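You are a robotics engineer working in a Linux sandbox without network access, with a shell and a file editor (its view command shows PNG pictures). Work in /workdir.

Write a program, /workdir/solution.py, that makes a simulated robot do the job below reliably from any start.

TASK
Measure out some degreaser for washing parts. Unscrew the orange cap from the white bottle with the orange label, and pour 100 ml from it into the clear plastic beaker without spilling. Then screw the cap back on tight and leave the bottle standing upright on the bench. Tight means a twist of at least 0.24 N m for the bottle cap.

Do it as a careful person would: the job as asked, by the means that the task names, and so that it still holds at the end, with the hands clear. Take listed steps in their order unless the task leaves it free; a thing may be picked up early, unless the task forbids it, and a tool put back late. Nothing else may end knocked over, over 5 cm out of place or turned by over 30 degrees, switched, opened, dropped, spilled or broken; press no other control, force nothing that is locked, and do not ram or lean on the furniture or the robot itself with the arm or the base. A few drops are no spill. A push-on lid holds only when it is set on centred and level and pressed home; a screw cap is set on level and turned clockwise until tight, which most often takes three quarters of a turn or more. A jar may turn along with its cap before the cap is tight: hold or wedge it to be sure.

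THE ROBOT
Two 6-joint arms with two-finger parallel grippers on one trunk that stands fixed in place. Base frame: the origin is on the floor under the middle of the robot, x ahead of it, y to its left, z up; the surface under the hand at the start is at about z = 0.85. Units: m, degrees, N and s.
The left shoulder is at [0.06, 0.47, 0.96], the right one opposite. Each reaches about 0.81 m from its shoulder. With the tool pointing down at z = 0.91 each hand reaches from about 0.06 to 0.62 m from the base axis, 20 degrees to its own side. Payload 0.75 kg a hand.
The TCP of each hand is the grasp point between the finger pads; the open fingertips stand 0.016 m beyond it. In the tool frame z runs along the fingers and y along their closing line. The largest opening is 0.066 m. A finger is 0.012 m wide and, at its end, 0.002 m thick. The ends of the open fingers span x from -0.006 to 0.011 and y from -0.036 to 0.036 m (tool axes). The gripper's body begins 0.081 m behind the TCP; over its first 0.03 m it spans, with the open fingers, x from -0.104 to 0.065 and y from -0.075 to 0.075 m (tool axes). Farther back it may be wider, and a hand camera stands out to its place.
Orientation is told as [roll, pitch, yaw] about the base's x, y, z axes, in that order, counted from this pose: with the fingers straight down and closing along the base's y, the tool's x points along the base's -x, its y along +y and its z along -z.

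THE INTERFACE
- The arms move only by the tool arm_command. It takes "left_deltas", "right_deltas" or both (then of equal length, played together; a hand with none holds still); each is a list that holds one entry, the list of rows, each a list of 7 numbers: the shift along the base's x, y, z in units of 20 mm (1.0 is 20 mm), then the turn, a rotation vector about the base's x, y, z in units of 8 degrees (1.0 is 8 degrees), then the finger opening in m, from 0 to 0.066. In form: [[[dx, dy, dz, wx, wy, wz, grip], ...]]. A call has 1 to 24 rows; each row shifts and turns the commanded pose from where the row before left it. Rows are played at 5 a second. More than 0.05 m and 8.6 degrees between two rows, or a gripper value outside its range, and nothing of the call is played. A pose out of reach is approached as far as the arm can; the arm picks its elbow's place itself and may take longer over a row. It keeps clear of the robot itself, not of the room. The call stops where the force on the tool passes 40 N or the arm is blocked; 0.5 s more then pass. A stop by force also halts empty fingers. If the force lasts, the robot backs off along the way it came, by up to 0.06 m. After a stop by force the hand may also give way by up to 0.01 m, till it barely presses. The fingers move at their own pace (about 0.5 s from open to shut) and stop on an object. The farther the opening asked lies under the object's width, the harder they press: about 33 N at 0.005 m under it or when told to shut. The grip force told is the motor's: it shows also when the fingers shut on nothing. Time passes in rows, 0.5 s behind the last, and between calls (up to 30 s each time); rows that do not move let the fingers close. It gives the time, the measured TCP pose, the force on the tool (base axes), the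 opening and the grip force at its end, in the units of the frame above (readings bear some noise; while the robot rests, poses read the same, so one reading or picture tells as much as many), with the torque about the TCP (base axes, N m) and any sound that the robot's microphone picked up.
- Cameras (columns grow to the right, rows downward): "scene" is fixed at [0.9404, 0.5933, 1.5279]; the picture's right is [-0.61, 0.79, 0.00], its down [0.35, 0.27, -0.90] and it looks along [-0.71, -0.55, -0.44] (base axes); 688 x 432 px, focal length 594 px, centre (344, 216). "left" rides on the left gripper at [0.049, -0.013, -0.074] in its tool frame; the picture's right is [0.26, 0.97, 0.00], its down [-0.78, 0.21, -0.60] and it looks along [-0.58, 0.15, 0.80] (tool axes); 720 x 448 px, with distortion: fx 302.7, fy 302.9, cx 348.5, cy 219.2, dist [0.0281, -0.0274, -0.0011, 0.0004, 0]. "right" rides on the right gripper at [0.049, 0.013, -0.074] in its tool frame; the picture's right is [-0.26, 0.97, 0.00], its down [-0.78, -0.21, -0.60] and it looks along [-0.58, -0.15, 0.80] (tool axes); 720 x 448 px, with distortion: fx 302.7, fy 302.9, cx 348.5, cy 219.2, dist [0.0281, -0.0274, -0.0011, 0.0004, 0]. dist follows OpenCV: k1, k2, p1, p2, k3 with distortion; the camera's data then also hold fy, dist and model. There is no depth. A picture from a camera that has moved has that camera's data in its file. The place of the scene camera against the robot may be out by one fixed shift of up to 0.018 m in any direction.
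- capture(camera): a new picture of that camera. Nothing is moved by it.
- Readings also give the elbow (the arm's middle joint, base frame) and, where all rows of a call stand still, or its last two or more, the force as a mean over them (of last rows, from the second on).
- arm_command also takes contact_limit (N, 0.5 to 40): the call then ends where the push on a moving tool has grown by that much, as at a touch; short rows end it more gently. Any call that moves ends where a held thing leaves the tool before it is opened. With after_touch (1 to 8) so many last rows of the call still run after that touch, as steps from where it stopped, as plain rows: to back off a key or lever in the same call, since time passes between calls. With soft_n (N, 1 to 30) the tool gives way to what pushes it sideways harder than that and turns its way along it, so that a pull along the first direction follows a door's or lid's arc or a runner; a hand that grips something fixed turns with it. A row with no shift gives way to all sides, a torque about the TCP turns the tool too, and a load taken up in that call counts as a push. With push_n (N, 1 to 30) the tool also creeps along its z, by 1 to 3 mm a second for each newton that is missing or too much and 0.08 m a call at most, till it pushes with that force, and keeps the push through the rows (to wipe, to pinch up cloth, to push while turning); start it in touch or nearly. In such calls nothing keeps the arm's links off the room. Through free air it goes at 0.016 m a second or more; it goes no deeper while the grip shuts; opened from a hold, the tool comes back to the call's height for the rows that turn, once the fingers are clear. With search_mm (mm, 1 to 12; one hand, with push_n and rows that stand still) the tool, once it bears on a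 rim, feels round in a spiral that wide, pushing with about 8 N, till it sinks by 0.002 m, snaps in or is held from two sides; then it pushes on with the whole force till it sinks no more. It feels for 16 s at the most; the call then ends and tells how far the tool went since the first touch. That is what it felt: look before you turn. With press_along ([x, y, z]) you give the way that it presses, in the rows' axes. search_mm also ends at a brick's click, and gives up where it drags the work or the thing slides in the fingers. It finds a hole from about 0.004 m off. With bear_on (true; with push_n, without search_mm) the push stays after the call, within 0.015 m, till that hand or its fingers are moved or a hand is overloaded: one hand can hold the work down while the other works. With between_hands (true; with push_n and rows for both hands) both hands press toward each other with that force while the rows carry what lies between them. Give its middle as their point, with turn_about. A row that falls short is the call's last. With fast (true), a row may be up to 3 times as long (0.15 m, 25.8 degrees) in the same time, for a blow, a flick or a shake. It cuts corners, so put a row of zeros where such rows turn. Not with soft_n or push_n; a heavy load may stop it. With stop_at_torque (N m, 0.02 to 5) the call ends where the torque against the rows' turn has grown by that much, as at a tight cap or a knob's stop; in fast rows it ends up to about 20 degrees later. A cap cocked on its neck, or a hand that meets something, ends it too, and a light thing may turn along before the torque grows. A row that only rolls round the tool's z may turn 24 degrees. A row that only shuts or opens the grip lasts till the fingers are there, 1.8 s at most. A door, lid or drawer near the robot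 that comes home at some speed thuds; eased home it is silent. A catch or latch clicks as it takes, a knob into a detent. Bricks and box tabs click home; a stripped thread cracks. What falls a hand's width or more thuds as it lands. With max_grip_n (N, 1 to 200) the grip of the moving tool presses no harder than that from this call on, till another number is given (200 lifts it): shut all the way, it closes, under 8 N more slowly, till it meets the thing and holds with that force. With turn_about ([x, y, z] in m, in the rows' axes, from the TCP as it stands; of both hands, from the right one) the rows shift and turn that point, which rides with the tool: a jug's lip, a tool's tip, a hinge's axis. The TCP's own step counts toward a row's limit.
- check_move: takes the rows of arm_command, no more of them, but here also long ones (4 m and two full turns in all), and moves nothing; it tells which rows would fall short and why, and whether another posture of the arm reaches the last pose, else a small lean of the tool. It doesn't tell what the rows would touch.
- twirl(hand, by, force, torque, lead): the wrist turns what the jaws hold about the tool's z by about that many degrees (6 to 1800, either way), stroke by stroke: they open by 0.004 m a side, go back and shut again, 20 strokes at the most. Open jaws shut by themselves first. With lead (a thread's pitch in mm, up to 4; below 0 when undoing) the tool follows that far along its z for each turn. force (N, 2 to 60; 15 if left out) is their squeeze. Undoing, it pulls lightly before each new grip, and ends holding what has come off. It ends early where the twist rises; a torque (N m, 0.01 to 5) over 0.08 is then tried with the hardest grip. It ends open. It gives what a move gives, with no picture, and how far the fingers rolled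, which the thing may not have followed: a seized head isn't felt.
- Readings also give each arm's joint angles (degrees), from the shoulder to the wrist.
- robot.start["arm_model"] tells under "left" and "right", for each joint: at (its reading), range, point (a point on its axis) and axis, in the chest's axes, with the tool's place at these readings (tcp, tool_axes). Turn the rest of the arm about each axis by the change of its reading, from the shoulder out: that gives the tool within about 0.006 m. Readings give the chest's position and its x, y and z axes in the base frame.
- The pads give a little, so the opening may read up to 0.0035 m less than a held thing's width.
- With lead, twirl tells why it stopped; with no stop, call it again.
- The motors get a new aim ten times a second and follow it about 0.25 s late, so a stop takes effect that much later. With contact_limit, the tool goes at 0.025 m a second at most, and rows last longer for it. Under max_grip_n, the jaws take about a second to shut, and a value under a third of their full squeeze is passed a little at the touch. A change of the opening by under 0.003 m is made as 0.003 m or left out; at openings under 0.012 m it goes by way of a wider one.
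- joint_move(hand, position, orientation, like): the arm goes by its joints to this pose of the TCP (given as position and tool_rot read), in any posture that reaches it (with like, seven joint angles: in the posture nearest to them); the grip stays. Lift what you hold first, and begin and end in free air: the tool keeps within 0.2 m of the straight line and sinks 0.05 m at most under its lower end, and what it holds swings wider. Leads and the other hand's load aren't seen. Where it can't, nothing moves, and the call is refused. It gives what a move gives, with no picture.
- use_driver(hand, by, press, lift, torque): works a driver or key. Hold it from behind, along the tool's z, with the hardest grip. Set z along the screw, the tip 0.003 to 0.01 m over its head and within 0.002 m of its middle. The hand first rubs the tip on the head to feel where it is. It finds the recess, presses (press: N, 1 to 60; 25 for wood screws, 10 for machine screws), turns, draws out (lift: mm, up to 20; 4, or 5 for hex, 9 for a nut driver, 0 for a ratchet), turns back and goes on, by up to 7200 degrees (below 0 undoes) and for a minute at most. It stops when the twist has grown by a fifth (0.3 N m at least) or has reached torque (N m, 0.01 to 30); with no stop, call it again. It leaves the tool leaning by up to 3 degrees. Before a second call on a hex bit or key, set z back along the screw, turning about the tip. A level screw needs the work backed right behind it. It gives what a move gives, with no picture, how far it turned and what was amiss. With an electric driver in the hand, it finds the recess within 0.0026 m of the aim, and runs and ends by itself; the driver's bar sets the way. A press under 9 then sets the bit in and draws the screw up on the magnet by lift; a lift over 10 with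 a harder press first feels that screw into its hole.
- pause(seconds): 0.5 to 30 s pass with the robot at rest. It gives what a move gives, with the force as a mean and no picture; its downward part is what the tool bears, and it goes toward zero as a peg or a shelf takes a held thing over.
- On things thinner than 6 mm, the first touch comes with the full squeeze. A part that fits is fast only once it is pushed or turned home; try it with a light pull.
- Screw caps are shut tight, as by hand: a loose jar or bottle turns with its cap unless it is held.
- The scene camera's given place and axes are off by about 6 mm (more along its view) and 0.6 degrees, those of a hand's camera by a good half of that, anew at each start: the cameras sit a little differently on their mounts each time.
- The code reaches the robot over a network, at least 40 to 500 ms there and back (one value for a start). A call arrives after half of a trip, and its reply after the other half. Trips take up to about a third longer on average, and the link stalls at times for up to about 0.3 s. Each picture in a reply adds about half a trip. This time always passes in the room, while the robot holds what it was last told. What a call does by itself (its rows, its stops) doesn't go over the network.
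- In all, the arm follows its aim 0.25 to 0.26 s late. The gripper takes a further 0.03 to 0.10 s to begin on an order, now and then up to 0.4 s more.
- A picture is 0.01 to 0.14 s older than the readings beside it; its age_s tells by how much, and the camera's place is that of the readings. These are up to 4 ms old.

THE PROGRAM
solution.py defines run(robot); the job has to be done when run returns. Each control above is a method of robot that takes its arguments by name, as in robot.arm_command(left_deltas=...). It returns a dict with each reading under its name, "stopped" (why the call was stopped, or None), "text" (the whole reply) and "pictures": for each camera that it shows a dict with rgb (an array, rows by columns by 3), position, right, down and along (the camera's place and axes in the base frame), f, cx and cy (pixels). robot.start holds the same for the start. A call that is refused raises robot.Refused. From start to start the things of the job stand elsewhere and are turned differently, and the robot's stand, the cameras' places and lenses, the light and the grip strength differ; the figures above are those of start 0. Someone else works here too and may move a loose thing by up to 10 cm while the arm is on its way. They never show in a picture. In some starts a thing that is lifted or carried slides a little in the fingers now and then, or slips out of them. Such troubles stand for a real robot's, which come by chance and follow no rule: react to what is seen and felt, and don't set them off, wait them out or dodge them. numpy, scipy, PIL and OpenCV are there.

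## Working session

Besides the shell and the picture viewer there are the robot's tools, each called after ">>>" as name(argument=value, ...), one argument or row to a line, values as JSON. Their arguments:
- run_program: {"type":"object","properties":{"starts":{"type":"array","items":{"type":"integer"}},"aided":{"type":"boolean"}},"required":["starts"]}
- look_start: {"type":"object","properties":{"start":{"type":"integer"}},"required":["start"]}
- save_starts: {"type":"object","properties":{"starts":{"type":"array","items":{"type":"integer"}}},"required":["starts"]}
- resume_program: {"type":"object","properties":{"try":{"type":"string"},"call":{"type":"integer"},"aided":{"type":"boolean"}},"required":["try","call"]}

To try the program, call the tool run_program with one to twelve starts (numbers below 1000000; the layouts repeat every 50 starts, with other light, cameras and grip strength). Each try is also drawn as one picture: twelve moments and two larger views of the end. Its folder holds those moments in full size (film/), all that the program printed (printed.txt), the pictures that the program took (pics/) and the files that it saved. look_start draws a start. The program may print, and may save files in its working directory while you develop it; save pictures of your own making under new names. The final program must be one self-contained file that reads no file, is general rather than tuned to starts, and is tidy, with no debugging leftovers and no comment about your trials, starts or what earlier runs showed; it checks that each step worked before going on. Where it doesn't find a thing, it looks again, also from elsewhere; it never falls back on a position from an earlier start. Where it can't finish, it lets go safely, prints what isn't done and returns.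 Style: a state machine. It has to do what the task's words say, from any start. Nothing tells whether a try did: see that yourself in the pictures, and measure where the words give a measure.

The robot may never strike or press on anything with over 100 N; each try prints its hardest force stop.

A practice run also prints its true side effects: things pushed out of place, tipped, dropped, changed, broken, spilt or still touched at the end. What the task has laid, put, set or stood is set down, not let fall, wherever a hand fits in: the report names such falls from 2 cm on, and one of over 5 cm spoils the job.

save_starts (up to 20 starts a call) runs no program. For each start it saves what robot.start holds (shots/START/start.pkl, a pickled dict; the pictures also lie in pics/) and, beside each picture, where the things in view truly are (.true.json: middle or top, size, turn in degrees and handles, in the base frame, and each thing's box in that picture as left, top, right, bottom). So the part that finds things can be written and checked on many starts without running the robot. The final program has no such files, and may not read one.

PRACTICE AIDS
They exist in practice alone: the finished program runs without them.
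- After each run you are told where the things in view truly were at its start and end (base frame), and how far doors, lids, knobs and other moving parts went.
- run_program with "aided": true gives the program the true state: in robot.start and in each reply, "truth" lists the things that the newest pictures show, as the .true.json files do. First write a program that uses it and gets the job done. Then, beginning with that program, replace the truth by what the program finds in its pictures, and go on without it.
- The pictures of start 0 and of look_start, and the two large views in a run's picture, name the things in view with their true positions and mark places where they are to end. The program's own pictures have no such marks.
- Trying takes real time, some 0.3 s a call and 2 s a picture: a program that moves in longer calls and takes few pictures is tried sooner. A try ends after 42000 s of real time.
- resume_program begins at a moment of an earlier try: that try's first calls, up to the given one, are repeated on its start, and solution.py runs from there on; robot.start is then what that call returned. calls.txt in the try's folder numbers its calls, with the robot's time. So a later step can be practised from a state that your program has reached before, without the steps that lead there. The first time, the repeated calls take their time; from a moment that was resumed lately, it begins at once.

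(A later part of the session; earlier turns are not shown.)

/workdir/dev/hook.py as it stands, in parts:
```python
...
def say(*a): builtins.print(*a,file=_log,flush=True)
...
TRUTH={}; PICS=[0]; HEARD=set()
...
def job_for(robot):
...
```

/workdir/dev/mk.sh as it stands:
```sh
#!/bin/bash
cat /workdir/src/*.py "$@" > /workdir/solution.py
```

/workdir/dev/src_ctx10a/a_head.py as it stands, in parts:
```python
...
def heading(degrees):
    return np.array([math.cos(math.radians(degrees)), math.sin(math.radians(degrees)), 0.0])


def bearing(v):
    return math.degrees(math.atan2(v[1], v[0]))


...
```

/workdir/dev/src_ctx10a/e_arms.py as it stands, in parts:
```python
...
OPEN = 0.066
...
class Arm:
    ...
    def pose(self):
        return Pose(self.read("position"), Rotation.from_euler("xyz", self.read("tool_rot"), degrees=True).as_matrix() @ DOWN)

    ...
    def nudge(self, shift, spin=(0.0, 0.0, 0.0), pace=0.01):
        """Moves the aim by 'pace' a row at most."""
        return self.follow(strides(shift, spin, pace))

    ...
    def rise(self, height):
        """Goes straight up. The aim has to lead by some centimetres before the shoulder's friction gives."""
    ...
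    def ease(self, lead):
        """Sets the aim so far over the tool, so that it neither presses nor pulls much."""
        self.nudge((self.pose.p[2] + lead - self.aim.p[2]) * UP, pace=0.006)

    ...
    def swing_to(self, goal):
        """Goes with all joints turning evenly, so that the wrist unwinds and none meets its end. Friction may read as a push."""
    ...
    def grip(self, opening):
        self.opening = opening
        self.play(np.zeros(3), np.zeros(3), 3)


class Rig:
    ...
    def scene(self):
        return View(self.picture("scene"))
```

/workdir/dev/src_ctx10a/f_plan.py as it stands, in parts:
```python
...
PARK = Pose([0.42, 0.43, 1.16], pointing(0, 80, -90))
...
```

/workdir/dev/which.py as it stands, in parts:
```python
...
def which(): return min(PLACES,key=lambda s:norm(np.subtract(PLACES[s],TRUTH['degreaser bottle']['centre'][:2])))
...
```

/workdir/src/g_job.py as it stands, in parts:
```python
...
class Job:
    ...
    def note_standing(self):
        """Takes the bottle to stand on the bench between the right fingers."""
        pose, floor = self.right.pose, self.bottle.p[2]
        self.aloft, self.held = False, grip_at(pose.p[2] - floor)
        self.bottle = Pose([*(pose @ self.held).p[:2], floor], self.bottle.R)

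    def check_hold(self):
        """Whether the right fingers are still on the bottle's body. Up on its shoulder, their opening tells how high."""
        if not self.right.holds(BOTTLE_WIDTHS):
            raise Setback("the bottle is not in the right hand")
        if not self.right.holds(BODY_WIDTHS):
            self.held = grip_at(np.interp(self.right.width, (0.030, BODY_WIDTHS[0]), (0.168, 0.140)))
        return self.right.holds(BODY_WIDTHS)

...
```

```bash
cd /workdir && cat src/c_find.py src/f_plan.py
```

```text
# ---------------------------------------------------------------- finding the things

def body(view, pose, top):
    points, normal, cue = outline(view, pose, BODY, any_edge, 140, [top])
    keep = points[:, 2] < BODY[-1][0] - 0.002
    return points[keep], normal[keep], cue


def from_below(view, pose):
    return (view.eye - pose.at(BODY[-1][0])) @ pose.axis < 0


def closed_bottle(view, pose, play=0.0):
    top = RING[:1] + tuple((height + play, radius) for height, radius in CAP)
    return [outline(view, pose, top, orange_edge, 56, [BODY] if from_below(view, pose) else []),
            body(view, pose, top)]


def open_bottle(view, pose):
    if from_below(view, pose):
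        return [outline(view, pose, RING, orange_edge, 48, [BODY]), body(view, pose, RING + NECK[1:])]
    return [outline(view, pose, RING, orange_edge, 48, [NECK]), body(view, pose, RING + NECK[1:]),
            hoop(view, pose, MOUTH, BORE, dark_inside, 32)]


def held_bottle(view, pose, capped):
    """The bottle's sides, shoulder and orange top, as the hand that holds it sees them from below."""
    points, normal, cue = outline(view, pose, BODY, any_edge, 200)
    top = points[:, 2] > BODY[2][0] - 0.002
    return [(points[~top], normal[~top], cue), (points[top], normal[top], white_inside),
            outline(view, pose, RING[:1] + CAP if capped else RING, orange_edge, 64, [BODY])]


def leaning_bottle(view, pose, capped):
    """The bottle's cap or the near half of its ring, its sides and its foot, as seen from far above."""
    top, outward, _ = outline(view, pose, RING[:1] + CAP if capped else RING, orange_edge, 56)
    near = capped | (top[:, :2] @ pose.inverse.place(view.eye)[:2] > 0)
    points, normal, cue = body(view, pose, RING + (CAP if capped else NECK[1:]))
    foot = points[:, 2] < 0.008
    return [(top[near], outward[near], orange_edge), (points[~foot], normal[~foot], cue), (points[foot], normal[foot], white_inside)]


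def loose_cap(view, pose):
    return [outline(view, pose, CAP, orange_edge, 72)]


def beaker(view, pose):
    return [hoop(view, pose, RIM, RIM_RADIUS, white_line, 72), outline(view, pose, BEAKER, dim_inside, 128, [BEAKER_TOP])]


def orange_spots(view):
    """Places of what could be the cap, judged by colour and size."""
    spots = []
    for level in (0.085, 0.13, 0.18):
        mask = cv2.morphologyEx((view.orange > level).astype(np.uint8), cv2.MORPH_OPEN, np.ones((3, 3)))
        for edge in cv2.findContours(mask, cv2.RETR_EXTERNAL, cv2.CHAIN_APPROX_NONE)[0]:
            if cv2.contourArea(edge) > 60:
                rays = view.rays(edge[:, 0].astype(float))
                middle = unit(rays.max(0) + rays.min(0))
                spot = view.eye + middle * 0.0195 / np.linalg.norm(np.cross(rays, middle), axis=1).max()
                if all(norm(spot - other) > 0.06 * norm(spot - view.eye) for other in spots):
                    spots.append(spot)
    return spots


def whiteness(view, pose):
    """The share of the bottle's shoulder, on the camera's side, that looks white."""
    points = pose.place(np.vstack([circle(0.140, 0.028, 24), circle(0.148, 0.024, 24)]))
    outward = points - pose.at(0.144)
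    uv = view.project(points[outward @ (view.eye - pose.at(0.144)) > 0])
    colours = sample(view.smooth, uv[view.shows(uv)]) if view.shows(uv).sum() > 5 else np.zeros((1, 3))
    return float(np.mean((colours.min(1) > 0.62 * colours.max(1)) & (colours.max(1) > 60)))


def find_bottle(view):
    """The pose of the capped bottle standing in view, or None."""
    best, found = 0.0, None
    for spot in orange_spots(view):
        distance, rise = norm(spot - view.eye), BENCH + CAP_MIDDLE - spot[2]
        if abs(rise) > 0.03 + 0.15 * distance:
            continue
        if not view.on_hand:
            spot = spot + (spot - view.eye) * rise / (spot - view.eye)[2]
        if not in_work_area(spot):
            continue
        prior, rise = Pose([spot[0], spot[1], BENCH]), view.doubt * (distance + 0.25)
        pose = fit(view, Pose(spot - CAP_MIDDLE * UP), lambda p: closed_bottle(view, p)[:1], CAP_MIDDLE,
                   (7, 4, 2), 0.3, rise, prior=prior)
        if support(view, pose, closed_bottle(view, pose)[:1]) < 0.3:
            continue
        if view.on_hand:
            pose = best_of(view, closed_bottle(view, pose)[1:], leaned(pose, CAP_MIDDLE, 12, 1.5))[0]
        pose = fit(view, pose, lambda p: closed_bottle(view, p), CAP_MIDDLE,
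                   (6, 4, 3, 2) if view.on_hand else (4, 3, 2), 0.3, rise, 8 if view.on_hand else 0.5, prior)
        contours = closed_bottle(view, pose)
        cap, white = (support(view, pose, [c]) for c in contours)
        merit = cap + white + whiteness(view, pose)
        if len(contours[0][0]) >= 28 and cap > 0.65 and white > 0.4 and merit > max(best, 2.15):
            best, found = merit, pose
    return found


def in_work_area(point):
    return 0.18 < point[0] < 0.72 and -0.45 < point[1] < 0.40


def find_beaker(view, near=None):
    """The pose of the beaker, by its white rim; None if it isn't in view."""
    ridges = np.clip((blur(view.pale, 0.8) - blur(view.pale, 2.5)) / 0.15, -0.5, 1) * (1 - view.hidden)
    ridges = blur(ridges, 0.8)
    spans = ((0.2, 0.7), (-0.42, 0.25)) if near is None else [(c - 0.13, c + 0.13) for c in near[:2]]
    heights = np.arange(-0.03, 0.031, 0.01) if view.on_hand else [0.0]
    grid = np.stack(np.meshgrid(*(np.arange(a, b, 0.003) for a, b in spans), BENCH + np.array(heights)), -1).reshape(-1, 3)
    grid = grid[view.shows(view.project(grid + RIM * UP), 0)]
    if not len(grid):
        return None
    score = 0
    for point in circle(RIM, RIM_RADIUS, 28):
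        score = score + sample(ridges, view.project(grid + point))
    best, found = 0.0, None
    for _ in range(5):
        pose = prior = Pose(grid[score.argmax()])
        score[np.linalg.norm(grid - pose.p, axis=1) < 0.02] = -np.inf
        rise = view.doubt * norm(pose.p - view.eye)
        pose = fit(view, pose, lambda p: beaker(view, p)[:1], RIM, (5, 3, 2), 0.05, rise, 4 if view.on_hand else 0.5, prior)
        rim = beaker(view, pose)[:1]
        inner, outer = ([hoop(view, pose, RIM, RIM_RADIUS * k, white_line, 72)] for k in (0.8, 1.2))
        merit = support(view, pose, rim) - 0.5 * (support(view, pose, inner) + support(view, pose, outer))
        if len(rim[0][0]) >= 30 and merit > best:
            best, found = merit, pose
    return found if best > (0.6 if view.on_hand else 0.4) else None


def refind(view, guess, contours_of, pivot, slide=0.012, lean=6.0):
    """The pose of a thing that is known to lie about at 'guess', and the support of each contour."""
    pose = best_of(view, contours_of(view, guess), slid(view, guess, pivot, slide))[0]
    pose = fit(view, pose, lambda p: contours_of(view, p), pivot, (6, 4), slide, slide, lean, guess)
    pose = best_of(view, contours_of(view, pose), leaned(pose, pivot, lean, 1.0))[0]
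    pose = fit(view, pose, lambda p: contours_of(view, p), pivot, (4, 3, 2, 2), slide, slide, lean, guess)
    return pose, [support(view, pose, [contour]) for contour in contours_of(view, pose)]


def track_bottle(view, guess):
    """The capped bottle, looked for first where it is thought to be and then all over the picture."""
    if view.shows(view.project(guess.at(CAP_MIDDLE))):
        pose, (cap, white) = refind(view, guess, closed_bottle, CAP_MIDDLE, 0.015)
        if cap > 0.8 and white > 0.6:
            return pose
    return find_bottle(view)


def track_cap(view, guess):
    """The bottle as its cap would close it: a loose cap stands higher on the neck, and the pose is raised with it."""
    fits = []
    for play in (0.0, 0.002, 0.004):
        pose, (cap, white) = refind(view, guess, partial(closed_bottle, play=play), CAP_MIDDLE, 0.015)
        fits.append((cap * (white > 0.6), play, pose.shifted(play * pose.axis)))
        if fits[-1][0] > 0.93:
            break
    sure, _, pose = max(fits)
    return pose if sure > 0.75 else find_bottle(view) or (pose if sure > 0.55 else None)


def cap_play(view, bottle):
    """How much higher than a tight one the cap stands over the ring, from a close picture."""
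    def misfit(play):
        contours_of = partial(closed_bottle, view, play=play)
        pose = fit(view, bottle.shifted(-play * bottle.axis), contours_of, CAP_MIDDLE, (6, 4, 3, 2), 0.01, 0.01, 5)
        *_, offset, sure = trace(view, pose, contours_of(pose)[:1], 4)
        return np.minimum(abs(offset), 2) @ sure / max(sure.sum(), 1)

    return min(np.arange(0, 0.0051, 0.0005), key=misfit)


def track_open_bottle(view, guess, slide=0.012):
    """The open bottle, looked for first where it is thought to be, then farther off and leaning every way."""
    best, found = 0.0, None
    for start, reach in [(guess, slide)] + [(pose, slide + 0.028) for pose in leaned(guess, MOUTH, 8, 8)]:
        pose, (ring, white, *_) = refind(view, start, open_bottle, MOUTH, reach, 5)
        if ring > 0.8 and white > 0.65:
            return pose
        if ring > 0.5 and white > 0.4 and ring + white > best:
            best, found = ring + white, pose
    return found


def grip_at(height, depth=0.0, lean=0.0):
    """The bottle in the right tool's frame: held at some height over its foot, and so far out and leaning away."""
    axes = turn([0, lean - 90, 0])
    return Pose(depth * UP - height * axes[:, 2], axes)


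def find_hold(view, capped):
    """The bottle in the right tool's frame, by that hand's camera; None if the picture doesn't tell."""
    contours_of = partial(held_bottle, view, capped=capped)

    def merit(pose):
        return np.dot([support(view, pose, [contour]) for contour in contours_of(pose)], (1.0, 0.7, 0.5))

    rough = []
    for height, lean in product(np.arange(0.08, 0.135, 0.01), range(-30, 31, 12)):
        steps = product(np.arange(-0.004, 0.005, 0.002), np.arange(-0.02, 0.011, 0.002), range(-5, 6, 2))
        trials = [view.tool @ grip_at(height + up, depth, lean + more) for up, depth, more in steps]
        rough += best_of(view, contours_of(view.tool @ grip_at(height, 0, lean)), trials)
    fits = [fit(view, pose, contours_of, 0.1, (8, 5, 3, 2), 0.003, 0.004, 2) for pose in sorted(rough, key=merit)[-12:]]
    pose = max(fits, key=merit)
    return view.tool.inverse @ pose if merit(pose) > 1.1 else None


def find_leaning(view, grip, height, capped):
    """The bottle that is held at the place 'grip', some height over its foot, however it leans; None if it isn't seen."""
    contours_of = partial(leaning_bottle, view, capped=capped)

    def merit(pose):
        return np.dot([support(view, pose, [contour]) for contour in contours_of(pose)], (1.0, 1.0, 0.5))

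    starts = leaned(Pose(grip - height * UP), height, 27, 4.5)
    rough = [best_of(view, contours_of(start), slid(view, start, height, 0.018))[0] for start in starts]
    pose = max((fit(view, pose, contours_of, height, (5, 3, 2, 2), 0.008, 0.008, 8) for pose in sorted(rough, key=merit)[-8:]), key=merit)
    return pose if merit(pose) > 1.5 else None


def track_beaker(view, guess):
    """The beaker, looked for first where it is thought to be and then round about."""
    for search in (lambda: guess, lambda: find_beaker(view, guess.p), lambda: find_beaker(view)):
        start = search()
        if start:
            pose, (rim, wall) = refind(view, start, beaker, RIM, 0.008)
            if rim > 0.6 and wall > 0.4:
                return pose
    return None


def grounded(view, pose, pivot, height):
    """The pose, slid along the line of sight till its foot is at some height."""
    sight = pose.at(pivot) - view.eye
    return pose.shifted(sight * (height - pose.p[2]) / sight[2])


def edge_gap(view, foot):
    """How far a bottle stands from the bench's front edge, where the warm cork ends; None if that isn't in view."""
    gaps, sides = np.arange(0.0, 0.40, 0.002), np.arange(-0.3, 0.3, 0.004)[:, None]
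    warmth = np.log((view.smooth[..., 0] + 30) / (view.smooth[..., 2] + 30))
    best, found = 0.15, None
    for skew in np.arange(-0.12, 0.121, 0.02):
        flat = np.stack(np.broadcast_arrays(skew * sides - gaps, sides, 0.0), -1)
        uv = view.project(Pose(foot.p, swing(UP, foot.axis)).place(flat))
        values, shown = sample(warmth, uv), view.shows(uv)
        counted = shown[:, :-6] & shown[:, 6:]
        step = ((values[:, :-6] - values[:, 6:]) * counted).sum(0) / np.maximum(counted.sum(0), 60)
        step = gaussian_filter1d(step, 1.5)
        if step.max() > best:
            best, found = step.max(), float(gaps[step.argmax() + 3])
    behind, _, above = (view.eye - foot.p) * [-1, 1, 1]
    return found and found - BENCH_FACE * max(behind - found, 0) / above


def finger_edges(view, tool):
    """The edges of the open fingers' ends, as the hand's own camera sees them."""
    contours = []
    for side in (1, -1):
        outer, inner = np.array([[0.0055, side * 0.0352, 0.0224], [-0.0055, side * 0.0352, 0.0224]])
        lines = (outer + np.outer(np.linspace(0.002, 0.030, 24), [0.221, side * 0.374, -1]),
                 outer + np.outer(np.linspace(0.15, 0.85, 8), inner - outer),
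                 inner + np.outer(np.linspace(0.003, 0.035, 24), [-0.196, 0, -1]))
        middle = view.project(tool.place([0, side * 0.042, -0.01]))
        for points in lines:
            uv = view.project(tool.place(points))
            contours.append((points, normals(uv, np.gradient(uv, axis=0), middle)))
    return [(*map(np.vstack, zip(*contours)), dark_inside)]


def camera_error(view, tool):
    """How far a hand's camera sits from its given place (tool axes), and how well the picture bears that out."""
    steps = np.arange(-0.010, 0.0101, 0.001)
    trials = [tool.shifted(tool.R @ [x, y, z]) for x in steps for y in steps for z in (-0.005, 0, 0.005)]
    seen = best_of(view, finger_edges(view, tool), trials)[0]
    seen = fit(view, seen, lambda p: finger_edges(view, p), 0, (8, 5, 3, 2), 0.005, 0.005, prior=tool)
    return -tool.inverse.place(seen.p), support(view, seen, finger_edges(view, seen))


# ---------------------------------------------------------------- planning

GRIP_HEIGHT, GOOD_GRIP, HIGHEST_GRIP = 0.090, 0.105, 0.124
LEAST_GAP, SAFE_GAP, FREE_FRONT = 0.048, 0.09, 0.18  # from the bench's front edge
LEFT_REACH, MOST_STRETCH, LIFTING_REACH, LIFTING_ELBOW = 0.455, 0.035, 0.70, 74
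STREAM_THROW, HAND_GAP = 0.012, 0.026
# (tilt, height of the mouth over the rim): as low as bottle and hand allow, since a long stream scatters.
SPOUT = ((0, 0.216), (20, 0.21), (40, 0.175), (58, 0.122), (66, 0.082), (70, 0.062), (75, 0.05), (82, 0.039), (90, 0.032), (100, 0.028))
GAZE_RAY = (-0.18, 0.32, 1.0)
CAMERA = np.array([0.0486, -0.0129, -0.0741])
PARK = Pose([0.42, 0.43, 1.16], pointing(0, 80, -90))


def block(xs, ys, zs):
    return np.stack(np.meshgrid(*(np.linspace(a, b, math.ceil((b - a) / 0.02) + 1) for a, b in (xs, ys, zs))), -1).reshape(-1, 3)


HAND_SHAPE = np.vstack([finger(1, OPEN), finger(-1, OPEN), finger(1, OPEN) * [1, 0.8, 0.75], finger(-1, OPEN) * [1, 0.8, 0.75],
                        block((-0.036, 0.036), (-0.075, 0.075), (-0.111, -0.07)),
                        block((-0.104, 0.065), (-0.035, 0.035), (-0.111, -0.07)),
                        block((-0.04, 0.04), (-0.045, 0.045), (-0.25, -0.111))])


def gap_to(beaker_at, points):
    """The least distance from some points to the beaker."""
    beside = np.linalg.norm(points[:, :2] - beaker_at[:2], axis=1) - RIM_RADIUS
    return float(np.hypot(np.maximum(beside, 0), np.maximum(points[:, 2] - BENCH - RIM, 0)).min())


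def side_grip(place, azimuth, height=GRIP_HEIGHT, back=0.0):
    """The right tool's pose at a bottle that stands at 'place'. Far back it dips, as its camera looks upward."""
    return Pose([place[0], place[1], BENCH + height] - back * heading(azimuth), pointing(azimuth, 15 * (back > 0.1)))


def berth(place, beaker_at):
    """(cost, azimuth) of the best way for the right hand to hold a bottle at 'place'; None if there is none."""
    straight = bearing(place - SHOULDER["right"])
    options = []
    for azimuth in straight + np.arange(-60, 41, 4):
        poses = [side_grip(place, azimuth, *at) for at in ((GRIP_HEIGHT, 0), (0.175, 0), (0.175, 0.08))]
        gap = gap_to(beaker_at, poses[0].place(HAND_SHAPE))
        ease = min(room("right", pose) for pose in poses)
        if gap > 0.005 and ease > 4 and poses[2].at(-HAND)[0] > 0.10:
            tightness = np.interp(gap, (0.005, 0.018, 0.04), (7.0, 1.8, 0.0))
            options.append((abs(azimuth - straight + 8) / 40 + tightness + max(14 - ease, 0) / 8, azimuth))
    return min(options, default=None)


def strain(tool):
    """How hard it is for the right arm to lift the bottle at some pose; over 1 it may stall."""
    angles = joints_for("right", tool)
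    elbow = 0 if angles is None else angles[3]
    return max((norm((tool.p - SHOULDER["right"])[:2]) - LIFTING_REACH) / 0.027, (LIFTING_ELBOW - elbow) / 10, 0)


def stretch_to(place):
    """How far a place lies beyond where the left hand works from above with ease."""
    return norm((place - SHOULDER["left"])[:2]) - LEFT_REACH


def stand_for(bottle_at, beaker_at, edge, to_left):
    """(place, azimuth) where both hands can work on the bottle, clear of the beaker and of the bench's edge.

    Places are as the right arm reads them; 'to_left' takes them to the left arm's.
    """
    grid = [(x, y) for x in edge + np.arange(LEAST_GAP + 0.006, FREE_FRONT, 0.01) for y in np.arange(0.04, 0.27, 0.01)]
    options = []
    for x, y in [bottle_at[:2]] + grid:
        place = np.array([x, y, BENCH])
        stretch = stretch_to(place + to_left)
        way = berth(place, beaker_at) if -0.07 < stretch < MOST_STRETCH and x > edge + LEAST_GAP else None
        if way and norm((place - beaker_at)[:2]) > 0.12:
            distance = norm((place - bottle_at)[:2])
            risks = np.maximum([stretch / 0.016, 1.3 * strain(side_grip(place, way[1])), (edge + SAFE_GAP - x) / 0.024], 0)
            options.append((way[0] + 5 * distance + (distance > 0) + risks @ risks, len(options), place, way[1]))
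    if not options:
        raise Setback("no place is free where both hands reach the bottle")
    return min(options)[2:]


def before_cap(bottle, axes):
    """The left tool's pose from which its camera sees the cap between the open fingers."""
    return Pose(bottle.at(CAP_TOP) + axes @ [0.02, 0, -0.08], axes)


def cap_grip(start, goal):
    """The best axes of the left tool for carrying the bottle by its cap from one place to another."""
    straight = bearing(start - SHOULDER["left"])

    def merit(axes):
        poses = [Pose(place + (CAP_TOP + rise) * UP, axes) for place in (start, (start + goal) / 2, goal) for rise in (0, 0.06)]
        poses.append(before_cap(Pose(start), axes))
        return min(min(room("left", pose) for pose in poses), 18) - angle(axes[:, 2], -UP) / 20

    return max((pointing(straight + off, pitch) for off in (0, 15, 30) for pitch in range(25, 86, 5)), key=merit)


def holding(bottle, azimuth, held):
    """The right tool's pose at a standing bottle, as high on it as it is held now."""
    return Pose(bottle.at(held.p[0]), swing(UP, bottle.axis) @ pointing(azimuth, 0))


def gazing(eye, point, ray, up):
    """The left tool's pose with its camera at 'eye', 'point' along 'ray' and upward toward 'up' (tool axes)."""
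    def frame(ahead, above):
        side = unit(np.cross(ahead, above))
        return np.c_[unit(ahead), side, np.cross(unit(ahead), side)]

    axes = frame(np.subtract(point, eye), UP) @ frame(ray, up).T
    return Pose(eye - axes @ CAMERA, axes)


def tipped(rim, azimuth, tilt, held):
    """The right tool's pose with the bottle tilted to the left over the rim; farther up and back where the hand would come near it."""
    mouth = rim + np.interp(tilt, *np.transpose(SPOUT)) * UP - STREAM_THROW * heading(azimuth + 90)
    axes = pointing(azimuth, 0, -tilt)
    tool = Pose(mouth - axes @ held.at(MOUTH), axes)
    lack = np.clip(HAND_GAP - gap_to(rim, tool.place(HAND_SHAPE) + (BENCH + RIM - rim[2]) * UP), 0, 0.018)
    return tool.shifted(lack * (0.8 * UP - 0.7 * heading(azimuth)))


def pour_way(rim, held, edge):
    """The best azimuth of the right hand for pouring. The bottle's foot swings low, so it keeps to the bench's free front."""
    straight = bearing(rim - SHOULDER["right"])

    def merit(azimuth):
        poses = [tipped(rim, azimuth, tilt, held) for tilt in (0, 50, 75, 100)]
        behind = max(0.14 - min(pose.at(-HAND)[0] for pose in poses), 0)
        beyond = max((poses[-1] @ held).p[0] - max(rim[0] - 0.03, edge + FREE_FRONT), 0)
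        return min(min(room("right", pose) for pose in poses), 20) - abs(azimuth - straight + 25) / 6 - 200 * behind - 600 * beyond

    return max(straight + np.arange(-70, 11, 2), key=merit)


def lookout(point, nearest, elevation):
    """The left tool's pose for watching the beaker past the cap in its fingers; farther back and flatter where it is far off."""
    straight, options = bearing(SHOULDER["left"] - point), []
    for distance in np.arange(nearest, 0.52, 0.01):
        height = max(nearest * math.sin(math.radians(elevation)), 0.42 * distance)
        for azimuth in straight + np.arange(-30, 31, 10):
            eye = point + math.sqrt(distance ** 2 - height ** 2) * heading(azimuth) + height * UP
            pose = gazing(eye, point, GAZE_RAY, (0, 1, 0))
            ease = min(room("left", pose), room("left", pose.shifted(0.04 * UP)), 20)
            options.append((150 * distance + abs(azimuth - straight) / 10 - ease + 200 * max(0.26 - pose.p[0], 0), len(options), pose))
    return min(options)[2]
```

```bash
cd /workdir && (time timeout 560 python dev/mock.py) 2>&1 | tail -50
```

```text
none; V=101 th=281 t=299 n=0; V=101 th=281 t=293 n=0; V=100 th=281 t=309 n=0; V=99 th=281 t=302 n=0
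slide; V=101 th=281 t=318 n=1; V=101 th=281 t=319 n=1; V=100 th=281 t=309 n=0; V=99 th=281 t=328 n=1
drop; V=102 th=281 t=355 n=4; V=99 th=281 t=323 n=2; V=100 th=281 t=309 n=0; V=99 th=281 t=302 n=0
capdrop; V=0 th=0 t=160 n=2 FAIL take_aim: the cap is not in the left hand | the cap has slipped from the left hand | Not done: the dose is not poured (about 0 ml are in the beak; V=0 th=0 t=260 n=5 FAIL unscrew: the left hand missed the cap | unscrew: the left hand missed the cap | Not done: the dose is not poured (about 0 ml are in the beak; V=0 th=0 t=139 n=2 FAIL take_aim: the cap is not in the left hand | the cap has slipped from the left hand | Not done: the dose is not poured (about 0 ml are in the beak; V=0 th=0 t=138 n=2 FAIL take_aim: the cap is not in the left hand | the cap has slipped from the left hand | Not done: the dose is not poured (about 0 ml are in the beak
move; V=101 th=281 t=387 n=1; V=101 th=281 t=293 n=0; V=100 th=281 t=309 n=0; V=98 th=281 t=427 n=1
blind; V=99 th=281 t=551 n=3; V=100 th=281 t=292 n=0; V=99 th=281 t=470 n=2; V=98 th=281 t=509 n=2
stop; V=99 th=281 t=398 n=1; V=99 th=281 t=481 n=2; V=100 th=281 t=309 n=0; V=100 th=281 t=417 n=1
refuse; V=101 th=281 t=299 n=0; V=101 th=281 t=293 n=0; V=100 th=281 t=309 n=0; V=100 th=281 t=307 n=1
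fetch; V=0 th=270 t=34 n=2 FAIL fetch: no place is free where both hands reach the bottle | fetch: no place is free where both hands reach the bottle | Not done: the dose is not poured (about 0 ml are in the beak; V=101 th=281 t=325 n=0; V=101 th=281 t=326 n=0; V=99 th=281 t=343 n=0

real	3m35.443s
user	3m35.337s
sys	0m0.244s
```

```bash
cd /workdir && cat > dev/e18.py <<'EOF'
def rel(j):
    t=TRUTH; b=np.array(t['degreaser bottle']['centre']); f=heading(bearing(j.right.pose.axis))
    return f"true tilt={t['degreaser bottle']['tilt']} z={b[2]} centre along={(b-j.right.pose.p)@f*1000:.0f} h={(j.right.pose.p[2]-.85)*1000:.0f} w={j.right.width}"
def run(robot):
    j=job_for(robot); R=j.right; s=which()
    drags={13:[(.03,-.04),(.035,.035)],16:[(.03,.03),(.02,-.04)],5:[(.0,-.03),(.03,.03)],9:[(.02,.04),(.035,-.045)],2:[(.03,-.045),(.0,.03)],8:[(.035,-.02),(.03,.045)],26:[(.01,.025),(.038,-.035)],4:[(.03,.01),(.0,-.035)]}[s]
    def drag(up,d):
        R.grip(OPEN)
        if up: R.rise(up)
        R.grip(0.0); R.ease(-.015)
        R.nudge(d*heading(bearing(R.pose.axis)),pace=.006)
        j.check_hold(); j.note_standing(); j.rig.scene(); say('DRAGGED',up,d,rel(j)); j.stood=True
    real_centre,real_straddle=j.centre,j.straddle
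    def centre():
        del j.centre
        drag(*drags[0]); return j.bring
    def carry():
        j.left.swing_to(PARK); j.dosed=True
        drag(*drags[1]); return j.bring
    def straddle():
        j.rig.scene(); say('FREE',rel(j)); return real_straddle()
    j.centre,j.carry,j.straddle=centre,carry,straddle
    j.run()
EOF
dev/mk.sh dev/hook.py dev/which.py dev/e18.py
```

```text
(no output)
```

>>> run_program(
  starts=[13,16,55,9,2,8,26,4],
  aided=true,
)

```text
start 13: the program ran to its end; ended at 194 s after 136 calls; force stops 0; side effects: degreaser is still touched; picture: runs/057_start13/film.png
truly, at the start (base frame, m): degreaser bottle middle [0.549, 0.072, 0.944], turned -97.0 degrees; wash beaker middle [0.447, -0.133, 0.895], turned 76.0 degrees; bottle cap middle [0.549, 0.072, 1.033], turned -97.0 degrees
truly, at the end (base frame, m): degreaser bottle middle [0.31, -0.423, 1.01], turned -128.0 degrees; wash beaker middle [0.447, -0.133, 0.895], turned 76.0 degrees; bottle cap middle [0.315, -0.428, 1.099], turned -128.0 degrees; microfibre cloth middle [0.48, -0.562, 0.853], its own corners [[0.37, -0.467, 0.854], [0.385, -0.669, 0.853], [0.589, -0.657, 0.855], [0.576, -0.452, 0.856]], 100% lying open; nail brush middle [0.62, -0.42, 0.867], turned -5.0 degrees; lock ring middle [0.65, -0.33, 0.9], turned -90.0 degrees; test lead plug middle [0.641, 0.566, 0.855], turned 96.0 degrees; wiring harness middle [0.645, 0.239, 0.857], turned 163.0 degrees; yellow-ringed harness brake connector middle [0.657, 0.228, 0.864], turned -121.0 degrees; harness branch middle [0.679, 0.249, 0.869]; sponge middle [0.58, -0.73, 0.866]; harness branch middle [0.682, 0.244, 0.865]; blue-ringed harness throttle connector middle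 [0.659, 0.203, 0.868], turned -80.0 degrees; harness branch middle [0.683, 0.247, 0.858]; green harness display connector middle [0.67, 0.201, 0.876], turned -59.0 degrees; yellow harness brake connector middle [0.649, 0.189, 0.865], turned -60.0 degrees
truly, parts that move: left brake handle turns from 0 (shut) to 22 (open) degrees: -0 at the start, -0 to -0 on the way, -0 at the end; right brake handle turns from 0 (shut) to 22 (open) degrees: -0 at the start, -0 to -0 on the way, -0 at the end
61 the bottle has shifted in the fingers
80 straddle: the right hand does not see the bottle
92 fetch: the left arm does not reach that far
100 approach: the right hand does not see the bottle
112 approach: the right hand does not see the bottle
120 approach: the right hand does not see the bottle
132 approach: the right hand does not see the bottle
136 Not done: the dose is not poured (about 0 ml are in the beaker); the cap is not screwed back on tight; the bottle was not seen standing free

start 16: the program ran to its end; ended at 454 s after 252 calls; force stops 0; side effects: none; picture: runs/057_start16/film.png
truly, at the start (base frame, m): degreaser bottle middle [0.405, 0.064, 0.944], turned 111.0 degrees; wash beaker middle [0.334, -0.157, 0.895], turned 106.0 degrees; bottle cap middle [0.405, 0.064, 1.033], turned 111.0 degrees; yellow harness brake connector middle [0.599, 0.139, 0.865], turned -60.0 degrees; green harness display connector middle [0.62, 0.151, 0.876], turned -59.0 degrees; yellow-ringed harness brake connector middle [0.607, 0.178, 0.864], turned -121.0 degrees; wiring harness middle [0.595, 0.189, 0.857], turned 163.0 degrees
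truly, at the end (base frame, m): degreaser bottle middle [0.344, 0.104, 0.944], turned 134.0 degrees; wash beaker middle [0.334, -0.157, 0.895], turned 106.0 degrees; bottle cap middle [0.344, 0.104, 1.034], turned 158.0 degrees; chainring middle [0.747, 0.34, 0.86], turned 95.0 degrees; left brake handle middle [0.683, -0.063, 0.862], turned to -0.0 degrees (shut 0.0, open 22.0)
truly, parts that move: left brake handle turns from 0 (shut) to 22 (open) degrees: -0 at the start, -0 to -0 on the way, -0 at the end; right brake handle turns from 0 (shut) to 22 (open) degrees: -0 at the start, -0 to -0 on the way, -0 at the end; right barrel adjuster turns from 0 (shut) to 1800 (open) degrees: 0 at the start, 0 to 0 on the way, 0 at the end
60 the bottle has shifted in the fingers
91 the bottle has shifted in the fingers
163 the bottle has shifted in the fingers
252 Done: about 0 ml poured, cap tight, bottle standing

start 55: the program ran to its end; ended at 358 s after 232 calls; force stops 0; side effects: none; picture: runs/057_start55/film.png
truly, at the start (base frame, m): degreaser bottle middle [0.38, 0.169, 0.944], turned 26.0 degrees; wash beaker middle [0.361, 0.015, 0.895], turned 126.0 degrees; bottle cap middle [0.38, 0.169, 1.033], turned 26.0 degrees; microfibre cloth middle [0.43, -0.512, 0.853], its own corners [[0.32, -0.417, 0.854], [0.335, -0.619, 0.853], [0.539, -0.607, 0.855], [0.526, -0.402, 0.856]], 100% lying open; wiring harness middle [0.595, 0.289, 0.857], turned 163.0 degrees; yellow-ringed harness brake connector middle [0.607, 0.278, 0.864], turned -121.0 degrees; nail brush middle [0.57, -0.37, 0.867], turned -5.0 degrees; blue-ringed harness throttle connector middle [0.609, 0.253, 0.868], turned -80.0 degrees; yellow harness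 brake connector middle [0.599, 0.239, 0.865], turned -60.0 degrees; green harness display connector middle [0.62, 0.251, 0.876], turned -59.0 degrees; harness branch middle [0.629, 0.299, 0.869]; harness branch middle [0.632, 0.294, 0.865]; harness branch middle [0.633, 0.297, 0.858]; sponge middle [0.53, -0.68, 0.866]; harness cable middle [0.64, 0.269, 0.859]; lock ring middle [0.6, -0.28, 0.9], turned -90.0 degrees
truly, at the end (base frame, m): degreaser bottle middle [0.339, 0.16, 0.944], turned 40.0 degrees; wash beaker middle [0.361, 0.015, 0.895], turned 126.0 degrees; bottle cap middle [0.339, 0.16, 1.034], turned 44.0 degrees; wiring harness middle [0.595, 0.289, 0.857], turned 163.0 degrees; yellow-ringed harness brake connector middle [0.607, 0.278, 0.864], turned -121.0 degrees; green harness display connector middle [0.62, 0.251, 0.876], turned -59.0 degrees; yellow harness brake connector middle [0.599, 0.239, 0.865], turned -60.0 degrees; test lead plug middle [0.591, 0.616, 0.855], turned 96.0 degrees; harness cable middle [0.64, 0.269, 0.859]
truly, parts that move: left brake handle turns from 0 (shut) to 22 (open) degrees: -0 at the start, -0 to -0 on the way, -0 at the end; right brake handle turns from 0 (shut) to 22 (open) degrees: -0 at the start, -0 to -0 on the way, -0 at the end
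51 the bottle has shifted in the fingers
141 the bottle has shifted in the fingers
232 Done: about 0 ml poured, cap tight, bottle standing

start 9: the program ran to its end; ended at 385 s after 250 calls; force stops 0; side effects: none; picture: runs/057_start9/film.png
truly, at the start (base frame, m): degreaser bottle middle [0.425, 0.138, 0.944], turned -125.0 degrees; wash beaker middle [0.539, -0.21, 0.895], turned 43.0 degrees; bottle cap middle [0.425, 0.138, 1.033], turned -125.0 degrees; microfibre cloth middle [0.48, -0.512, 0.853], its own corners [[0.37, -0.417, 0.854], [0.385, -0.619, 0.853], [0.589, -0.607, 0.855], [0.576, -0.402, 0.856]], 100% lying open; nail brush middle [0.62, -0.37, 0.867], turned -5.0 degrees
truly, at the end (base frame, m): degreaser bottle middle [0.42, 0.198, 0.944], turned -120.0 degrees; wash beaker middle [0.539, -0.21, 0.895], turned 43.0 degrees; bottle cap middle [0.42, 0.198, 1.034], turned -53.0 degrees; yellow harness brake connector middle [0.649, 0.239, 0.865], turned -60.0 degrees; green harness display connector middle [0.67, 0.251, 0.876], turned -59.0 degrees; yellow-ringed harness brake connector middle [0.657, 0.278, 0.864], turned -121.0 degrees; wiring harness middle [0.645, 0.289, 0.857], turned 163.0 degrees; harness branch middle [0.679, 0.299, 0.869]; right brake handle middle [0.713, 0.156, 0.862], turned to -0.0 degrees (shut 0.0, open 22.0); harness main connector middle [0.694, 0.238, 0.856], turned 56.0 degrees; harness branch middle [0.682, 0.294, 0.865]; test lead plug middle [0.641, 0.616, 0.855], turned 96.0 degrees; harness cable middle [0.69, 0.269, 0.859]; harness branch middle [0.683, 0.297, 0.858]; harness branch middle [0.689, 0.29, 0.859]; left brake handle middle [0.733, 0.038, 0.862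], turned to -0.0 degrees (shut 0.0, open 22.0)
truly, parts that move: right brake handle turns from 0 (shut) to 22 (open) degrees: -0 at the start, -0 to -0 on the way, -0 at the end; left brake handle turns from 0 (shut) to 22 (open) degrees: -0 at the start, -0 to -0 on the way, -0 at the end
60 the bottle has shifted in the fingers
131 the bottle has shifted in the fingers
250 Done: about 0 ml poured, cap tight, bottle standing

start 2: the program ran to its end; ended at 558 s after 332 calls; force stops 0; side effects: none; picture: runs/057_start2/film.png
truly, at the start (base frame, m): degreaser bottle middle [0.408, 0.056, 0.944], turned -26.0 degrees; wash beaker middle [0.473, -0.075, 0.895], turned -170.0 degrees; bottle cap middle [0.408, 0.056, 1.033], turned -26.0 degrees; yellow harness brake connector middle [0.599, 0.189, 0.865], turned -60.0 degrees; blue-ringed harness throttle connector middle [0.609, 0.203, 0.868], turned -80.0 degrees; green harness display connector middle [0.62, 0.201, 0.876], turned -59.0 degrees; yellow-ringed harness brake connector middle [0.607, 0.228, 0.864], turned -121.0 degrees; wiring harness middle [0.595, 0.239, 0.857], turned 163.0 degrees; harness branch middle [0.629, 0.249, 0.869]; harness branch middle [0.632, 0.244, 0.865]; harness branch middle [0.633, 0.247, 0.858]; harness cable middle [0.64, 0.218, 0.859]
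truly, at the end (base frame, m): degreaser bottle middle [0.38, 0.145, 0.944], turned -4.0 degrees; wash beaker middle [0.473, -0.075, 0.895], turned -170.0 degrees; bottle cap middle [0.38, 0.145, 1.034], turned -146.0 degrees; right brake handle middle [0.663, 0.105, 0.862], turned to -0.0 degrees (shut 0.0, open 22.0); left brake handle middle [0.683, -0.013, 0.862], turned to -0.0 degrees (shut 0.0, open 22.0); brake lever lead middle [0.699, 0.058, 0.855]; left brake lever middle [0.702, 0.052, 0.865], turned -90.0 degrees; chainring middle [0.747, 0.39, 0.86], turned 95.0 degrees; right brake lever middle [0.725, 0.13, 0.865], turned -90.0 degrees
truly, parts that move: left brake handle turns from 0 (shut) to 22 (open) degrees: -0 at the start, -0 to -0 on the way, -0 at the end; right brake handle turns from 0 (shut) to 22 (open) degrees: -0 at the start, -0 to -0 on the way, -0 at the end; right barrel adjuster turns from 0 (shut) to 1800 (open) degrees: 0 at the start, 0 to 0 on the way, 0 at the end; left barrel adjuster turns from 0 (shut) to 1800 (open) degrees: 0 at the start, 0 to 0 on the way, 0 at the end
48 the bottle has shifted in the fingers
87 the bottle has shifted in the fingers
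191 the cap has jammed on its thread
260 the cap has jammed on its thread
332 Not done: the cap is not screwed back on tight

start 8: the program ran to its end; ended at 464 s after 318 calls; force stops 0; side effects: none; picture: runs/057_start8/film.png
truly, at the start (base frame, m): degreaser bottle middle [0.487, -0.032, 0.944], turned -137.0 degrees; wash beaker middle [0.399, -0.227, 0.895], turned 59.0 degrees; bottle cap middle [0.487, -0.032, 1.033], turned -137.0 degrees; test lead plug middle [0.541, 0.516, 0.855], turned 96.0 degrees; lock ring middle [0.55, -0.38, 0.9], turned -90.0 degrees
truly, at the end (base frame, m): degreaser bottle middle [0.342, 0.103, 0.944], turned -111.0 degrees; wash beaker middle [0.399, -0.227, 0.895], turned 59.0 degrees; bottle cap middle [0.342, 0.103, 1.034], turned 29.0 degrees; right brake handle middle [0.613, 0.055, 0.862], turned to -0.0 degrees (shut 0.0, open 22.0); harness branch middle [0.579, 0.199, 0.869]; harness cable middle [0.59, 0.168, 0.859]; left brake handle middle [0.633, -0.062, 0.862], turned to -0.0 degrees (shut 0.0, open 22.0); chainring middle [0.697, 0.34, 0.86], turned 95.0 degrees; brake lever lead middle [0.649, 0.008, 0.855]; left brake lever middle [0.652, 0.002, 0.865], turned -90.0 degrees; right brake lever middle [0.675, 0.08, 0.865], turned -90.0 degrees; right barrel adjuster middle [0.678, 0.127, 0.865], turned to 0.0 degrees (shut 0.0, open 1800.0)
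truly, parts that move: left brake handle turns from 0 (shut) to 22 (open) degrees: -0 at the start, -0 to -0 on the way, -0 at the end; left barrel adjuster turns from 0 (shut) to 1800 (open) degrees: 0 at the start, 0 to 0 on the way, 0 at the end; right brake handle turns from 0 (shut) to 22 (open) degrees: -0 at the start, -0 to -0 on the way, -0 at the end; right barrel adjuster turns from 0 (shut) to 1800 (open) degrees: 0 at the start, 0 to 0 on the way, 0 at the end
65 the bottle has shifted in the fingers
131 the bottle has shifted in the fingers
214 the cap has jammed on its thread
318 Done: about 0 ml poured, cap tight, bottle standing

start 26: the program ran to its end; ended at 256 s after 195 calls; force stops 0; side effects: degreaser is still touched; picture: runs/057_start26/film.png
truly, at the start (base frame, m): degreaser bottle middle [0.442, 0.093, 0.944], turned -6.0 degrees; wash beaker middle [0.577, -0.163, 0.895], turned 133.0 degrees; bottle cap middle [0.442, 0.093, 1.033], turned -6.0 degrees
truly, at the end (base frame, m): degreaser bottle middle [0.458, 0.096, 1.017], turned -5.0 degrees; wash beaker middle [0.577, -0.163, 0.895], turned 133.0 degrees; yellow harness brake connector middle [0.649, 0.189, 0.865], turned -60.0 degrees; green harness display connector middle [0.67, 0.201, 0.876], turned -59.0 degrees; bottle cap middle [0.441, 0.33, 0.858], turned -174.0 degrees; yellow-ringed harness brake connector middle [0.657, 0.228, 0.864], turned -121.0 degrees; wiring harness middle [0.645, 0.239, 0.857], turned 163.0 degrees; right brake handle middle [0.713, 0.106, 0.862], turned to -0.0 degrees (shut 0.0, open 22.0); harness main connector middle [0.694, 0.188, 0.856], turned 56.0 degrees; harness cable middle [0.69,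 0.219, 0.859]; harness branch middle [0.679, 0.249, 0.869]; harness branch middle [0.682, 0.244, 0.865]; harness branch middle [0.683, 0.247, 0.858]; harness branch middle [0.689, 0.24, 0.859]; left brake handle middle [0.733, -0.012, 0.862], turned to -0.0 degrees (shut 0.0, open 22.0); brake lever lead middle [0.749, 0.058, 0.855]
truly, parts that move: right brake handle turns from 0 (shut) to 22 (open) degrees: -0 at the start, -0 to -0 on the way, -0 at the end; left brake handle turns from 0 (shut) to 22 (open) degrees: -0 at the start, -0 to -0 on the way, -0 at the end
48 the bottle has shifted in the fingers
134 the bottle has shifted in the fingers
157 straddle: the right hand does not see the bottle
160 straddle: the right hand does not see the bottle
163 straddle: the right hand does not see the bottle
166 straddle: the right hand does not see the bottle
169 straddle: the right hand does not see the bottle
172 straddle: the right hand does not see the bottle
175 straddle: the right hand does not see the bottle
178 straddle: the right hand does not see the bottle
195 Not done: the cap is not screwed back on tight; the bottle was not seen standing free

start 4: the program ran to its end; ended at 369 s after 270 calls; force stops 0; side effects: none; picture: runs/057_start4/film.png
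truly, at the start (base frame, m): degreaser bottle middle [0.351, 0.096, 0.944], turned 88.0 degrees; wash beaker middle [0.319, -0.14, 0.895], turned 11.0 degrees; bottle cap middle [0.351, 0.096, 1.033], turned 88.0 degrees; microfibre cloth middle [0.38, -0.612, 0.853], its own corners [[0.27, -0.517, 0.854], [0.285, -0.719, 0.853], [0.489, -0.707, 0.855], [0.476, -0.502, 0.856]], 100% lying open; nail brush middle [0.52, -0.47, 0.867], turned -5.0 degrees; lock ring middle [0.55, -0.38, 0.9], turned -90.0 degrees; yellow harness brake connector middle [0.549, 0.139, 0.865], turned -60.0 degrees; blue-ringed harness throttle connector middle [0.559, 0.153, 0.868], turned -80.0 degrees; yellow-ringed harness brake connector middle [0.557, 0.178, 0.864], turned -121.0 degrees; green harness display connector middle [0.57, 0.151, 0.876], turned -59.0 degrees; wiring harness middle [0.545, 0.189, 0.857], turned 163.0 degrees; harness branch middle [0.579, 0.199, 0.869]; harness branch middle [0.582, 0.194, 0.865]; harness branch middle [0.583, 0.197, 0.858]; harness branch middle [0.589, 0.19, 0.859]; harness cable middle [0.59, 0.169, 0.859]
truly, at the end (base frame, m): degreaser bottle middle [0.323, 0.078, 0.944], turned 83.0 degrees; wash beaker middle [0.319, -0.14, 0.895], turned 11.0 degrees; bottle cap middle [0.323, 0.078, 1.034], turned -66.0 degrees; yellow harness brake connector middle [0.549, 0.139, 0.865], turned -60.0 degrees; green harness display connector middle [0.57, 0.151, 0.876], turned -59.0 degrees; yellow-ringed harness brake connector middle [0.557, 0.178, 0.864], turned -121.0 degrees; wiring harness middle [0.545, 0.189, 0.857], turned 163.0 degrees; harness branch middle [0.579, 0.199, 0.869]; harness branch middle [0.582, 0.194, 0.865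]; right brake handle middle [0.613, 0.056, 0.862], turned to -0.0 degrees (shut 0.0, open 22.0); harness branch middle [0.583, 0.197, 0.858]; chainring middle [0.697, 0.34, 0.86], turned 95.0 degrees; harness main connector middle [0.594, 0.138, 0.856], turned 56.0 degrees; harness branch middle [0.589, 0.19, 0.859]; harness cable middle [0.59, 0.169, 0.859]; left brake handle middle [0.633, -0.062, 0.862], turned to -0.0 degrees (shut 0.0, open 22.0)
truly, parts that move: right brake handle turns from 0 (shut) to 22 (open) degrees: -0 at the start, -0 to -0 on the way, -0 at the end; left brake handle turns from 0 (shut) to 22 (open) degrees: -0 at the start, -0 to -0 on the way, -0 at the end
38 the bottle has shifted in the fingers
143 the cap has jammed on its thread
199 the cap has jammed on its thread
270 Not done: the cap is not screwed back on tight
```

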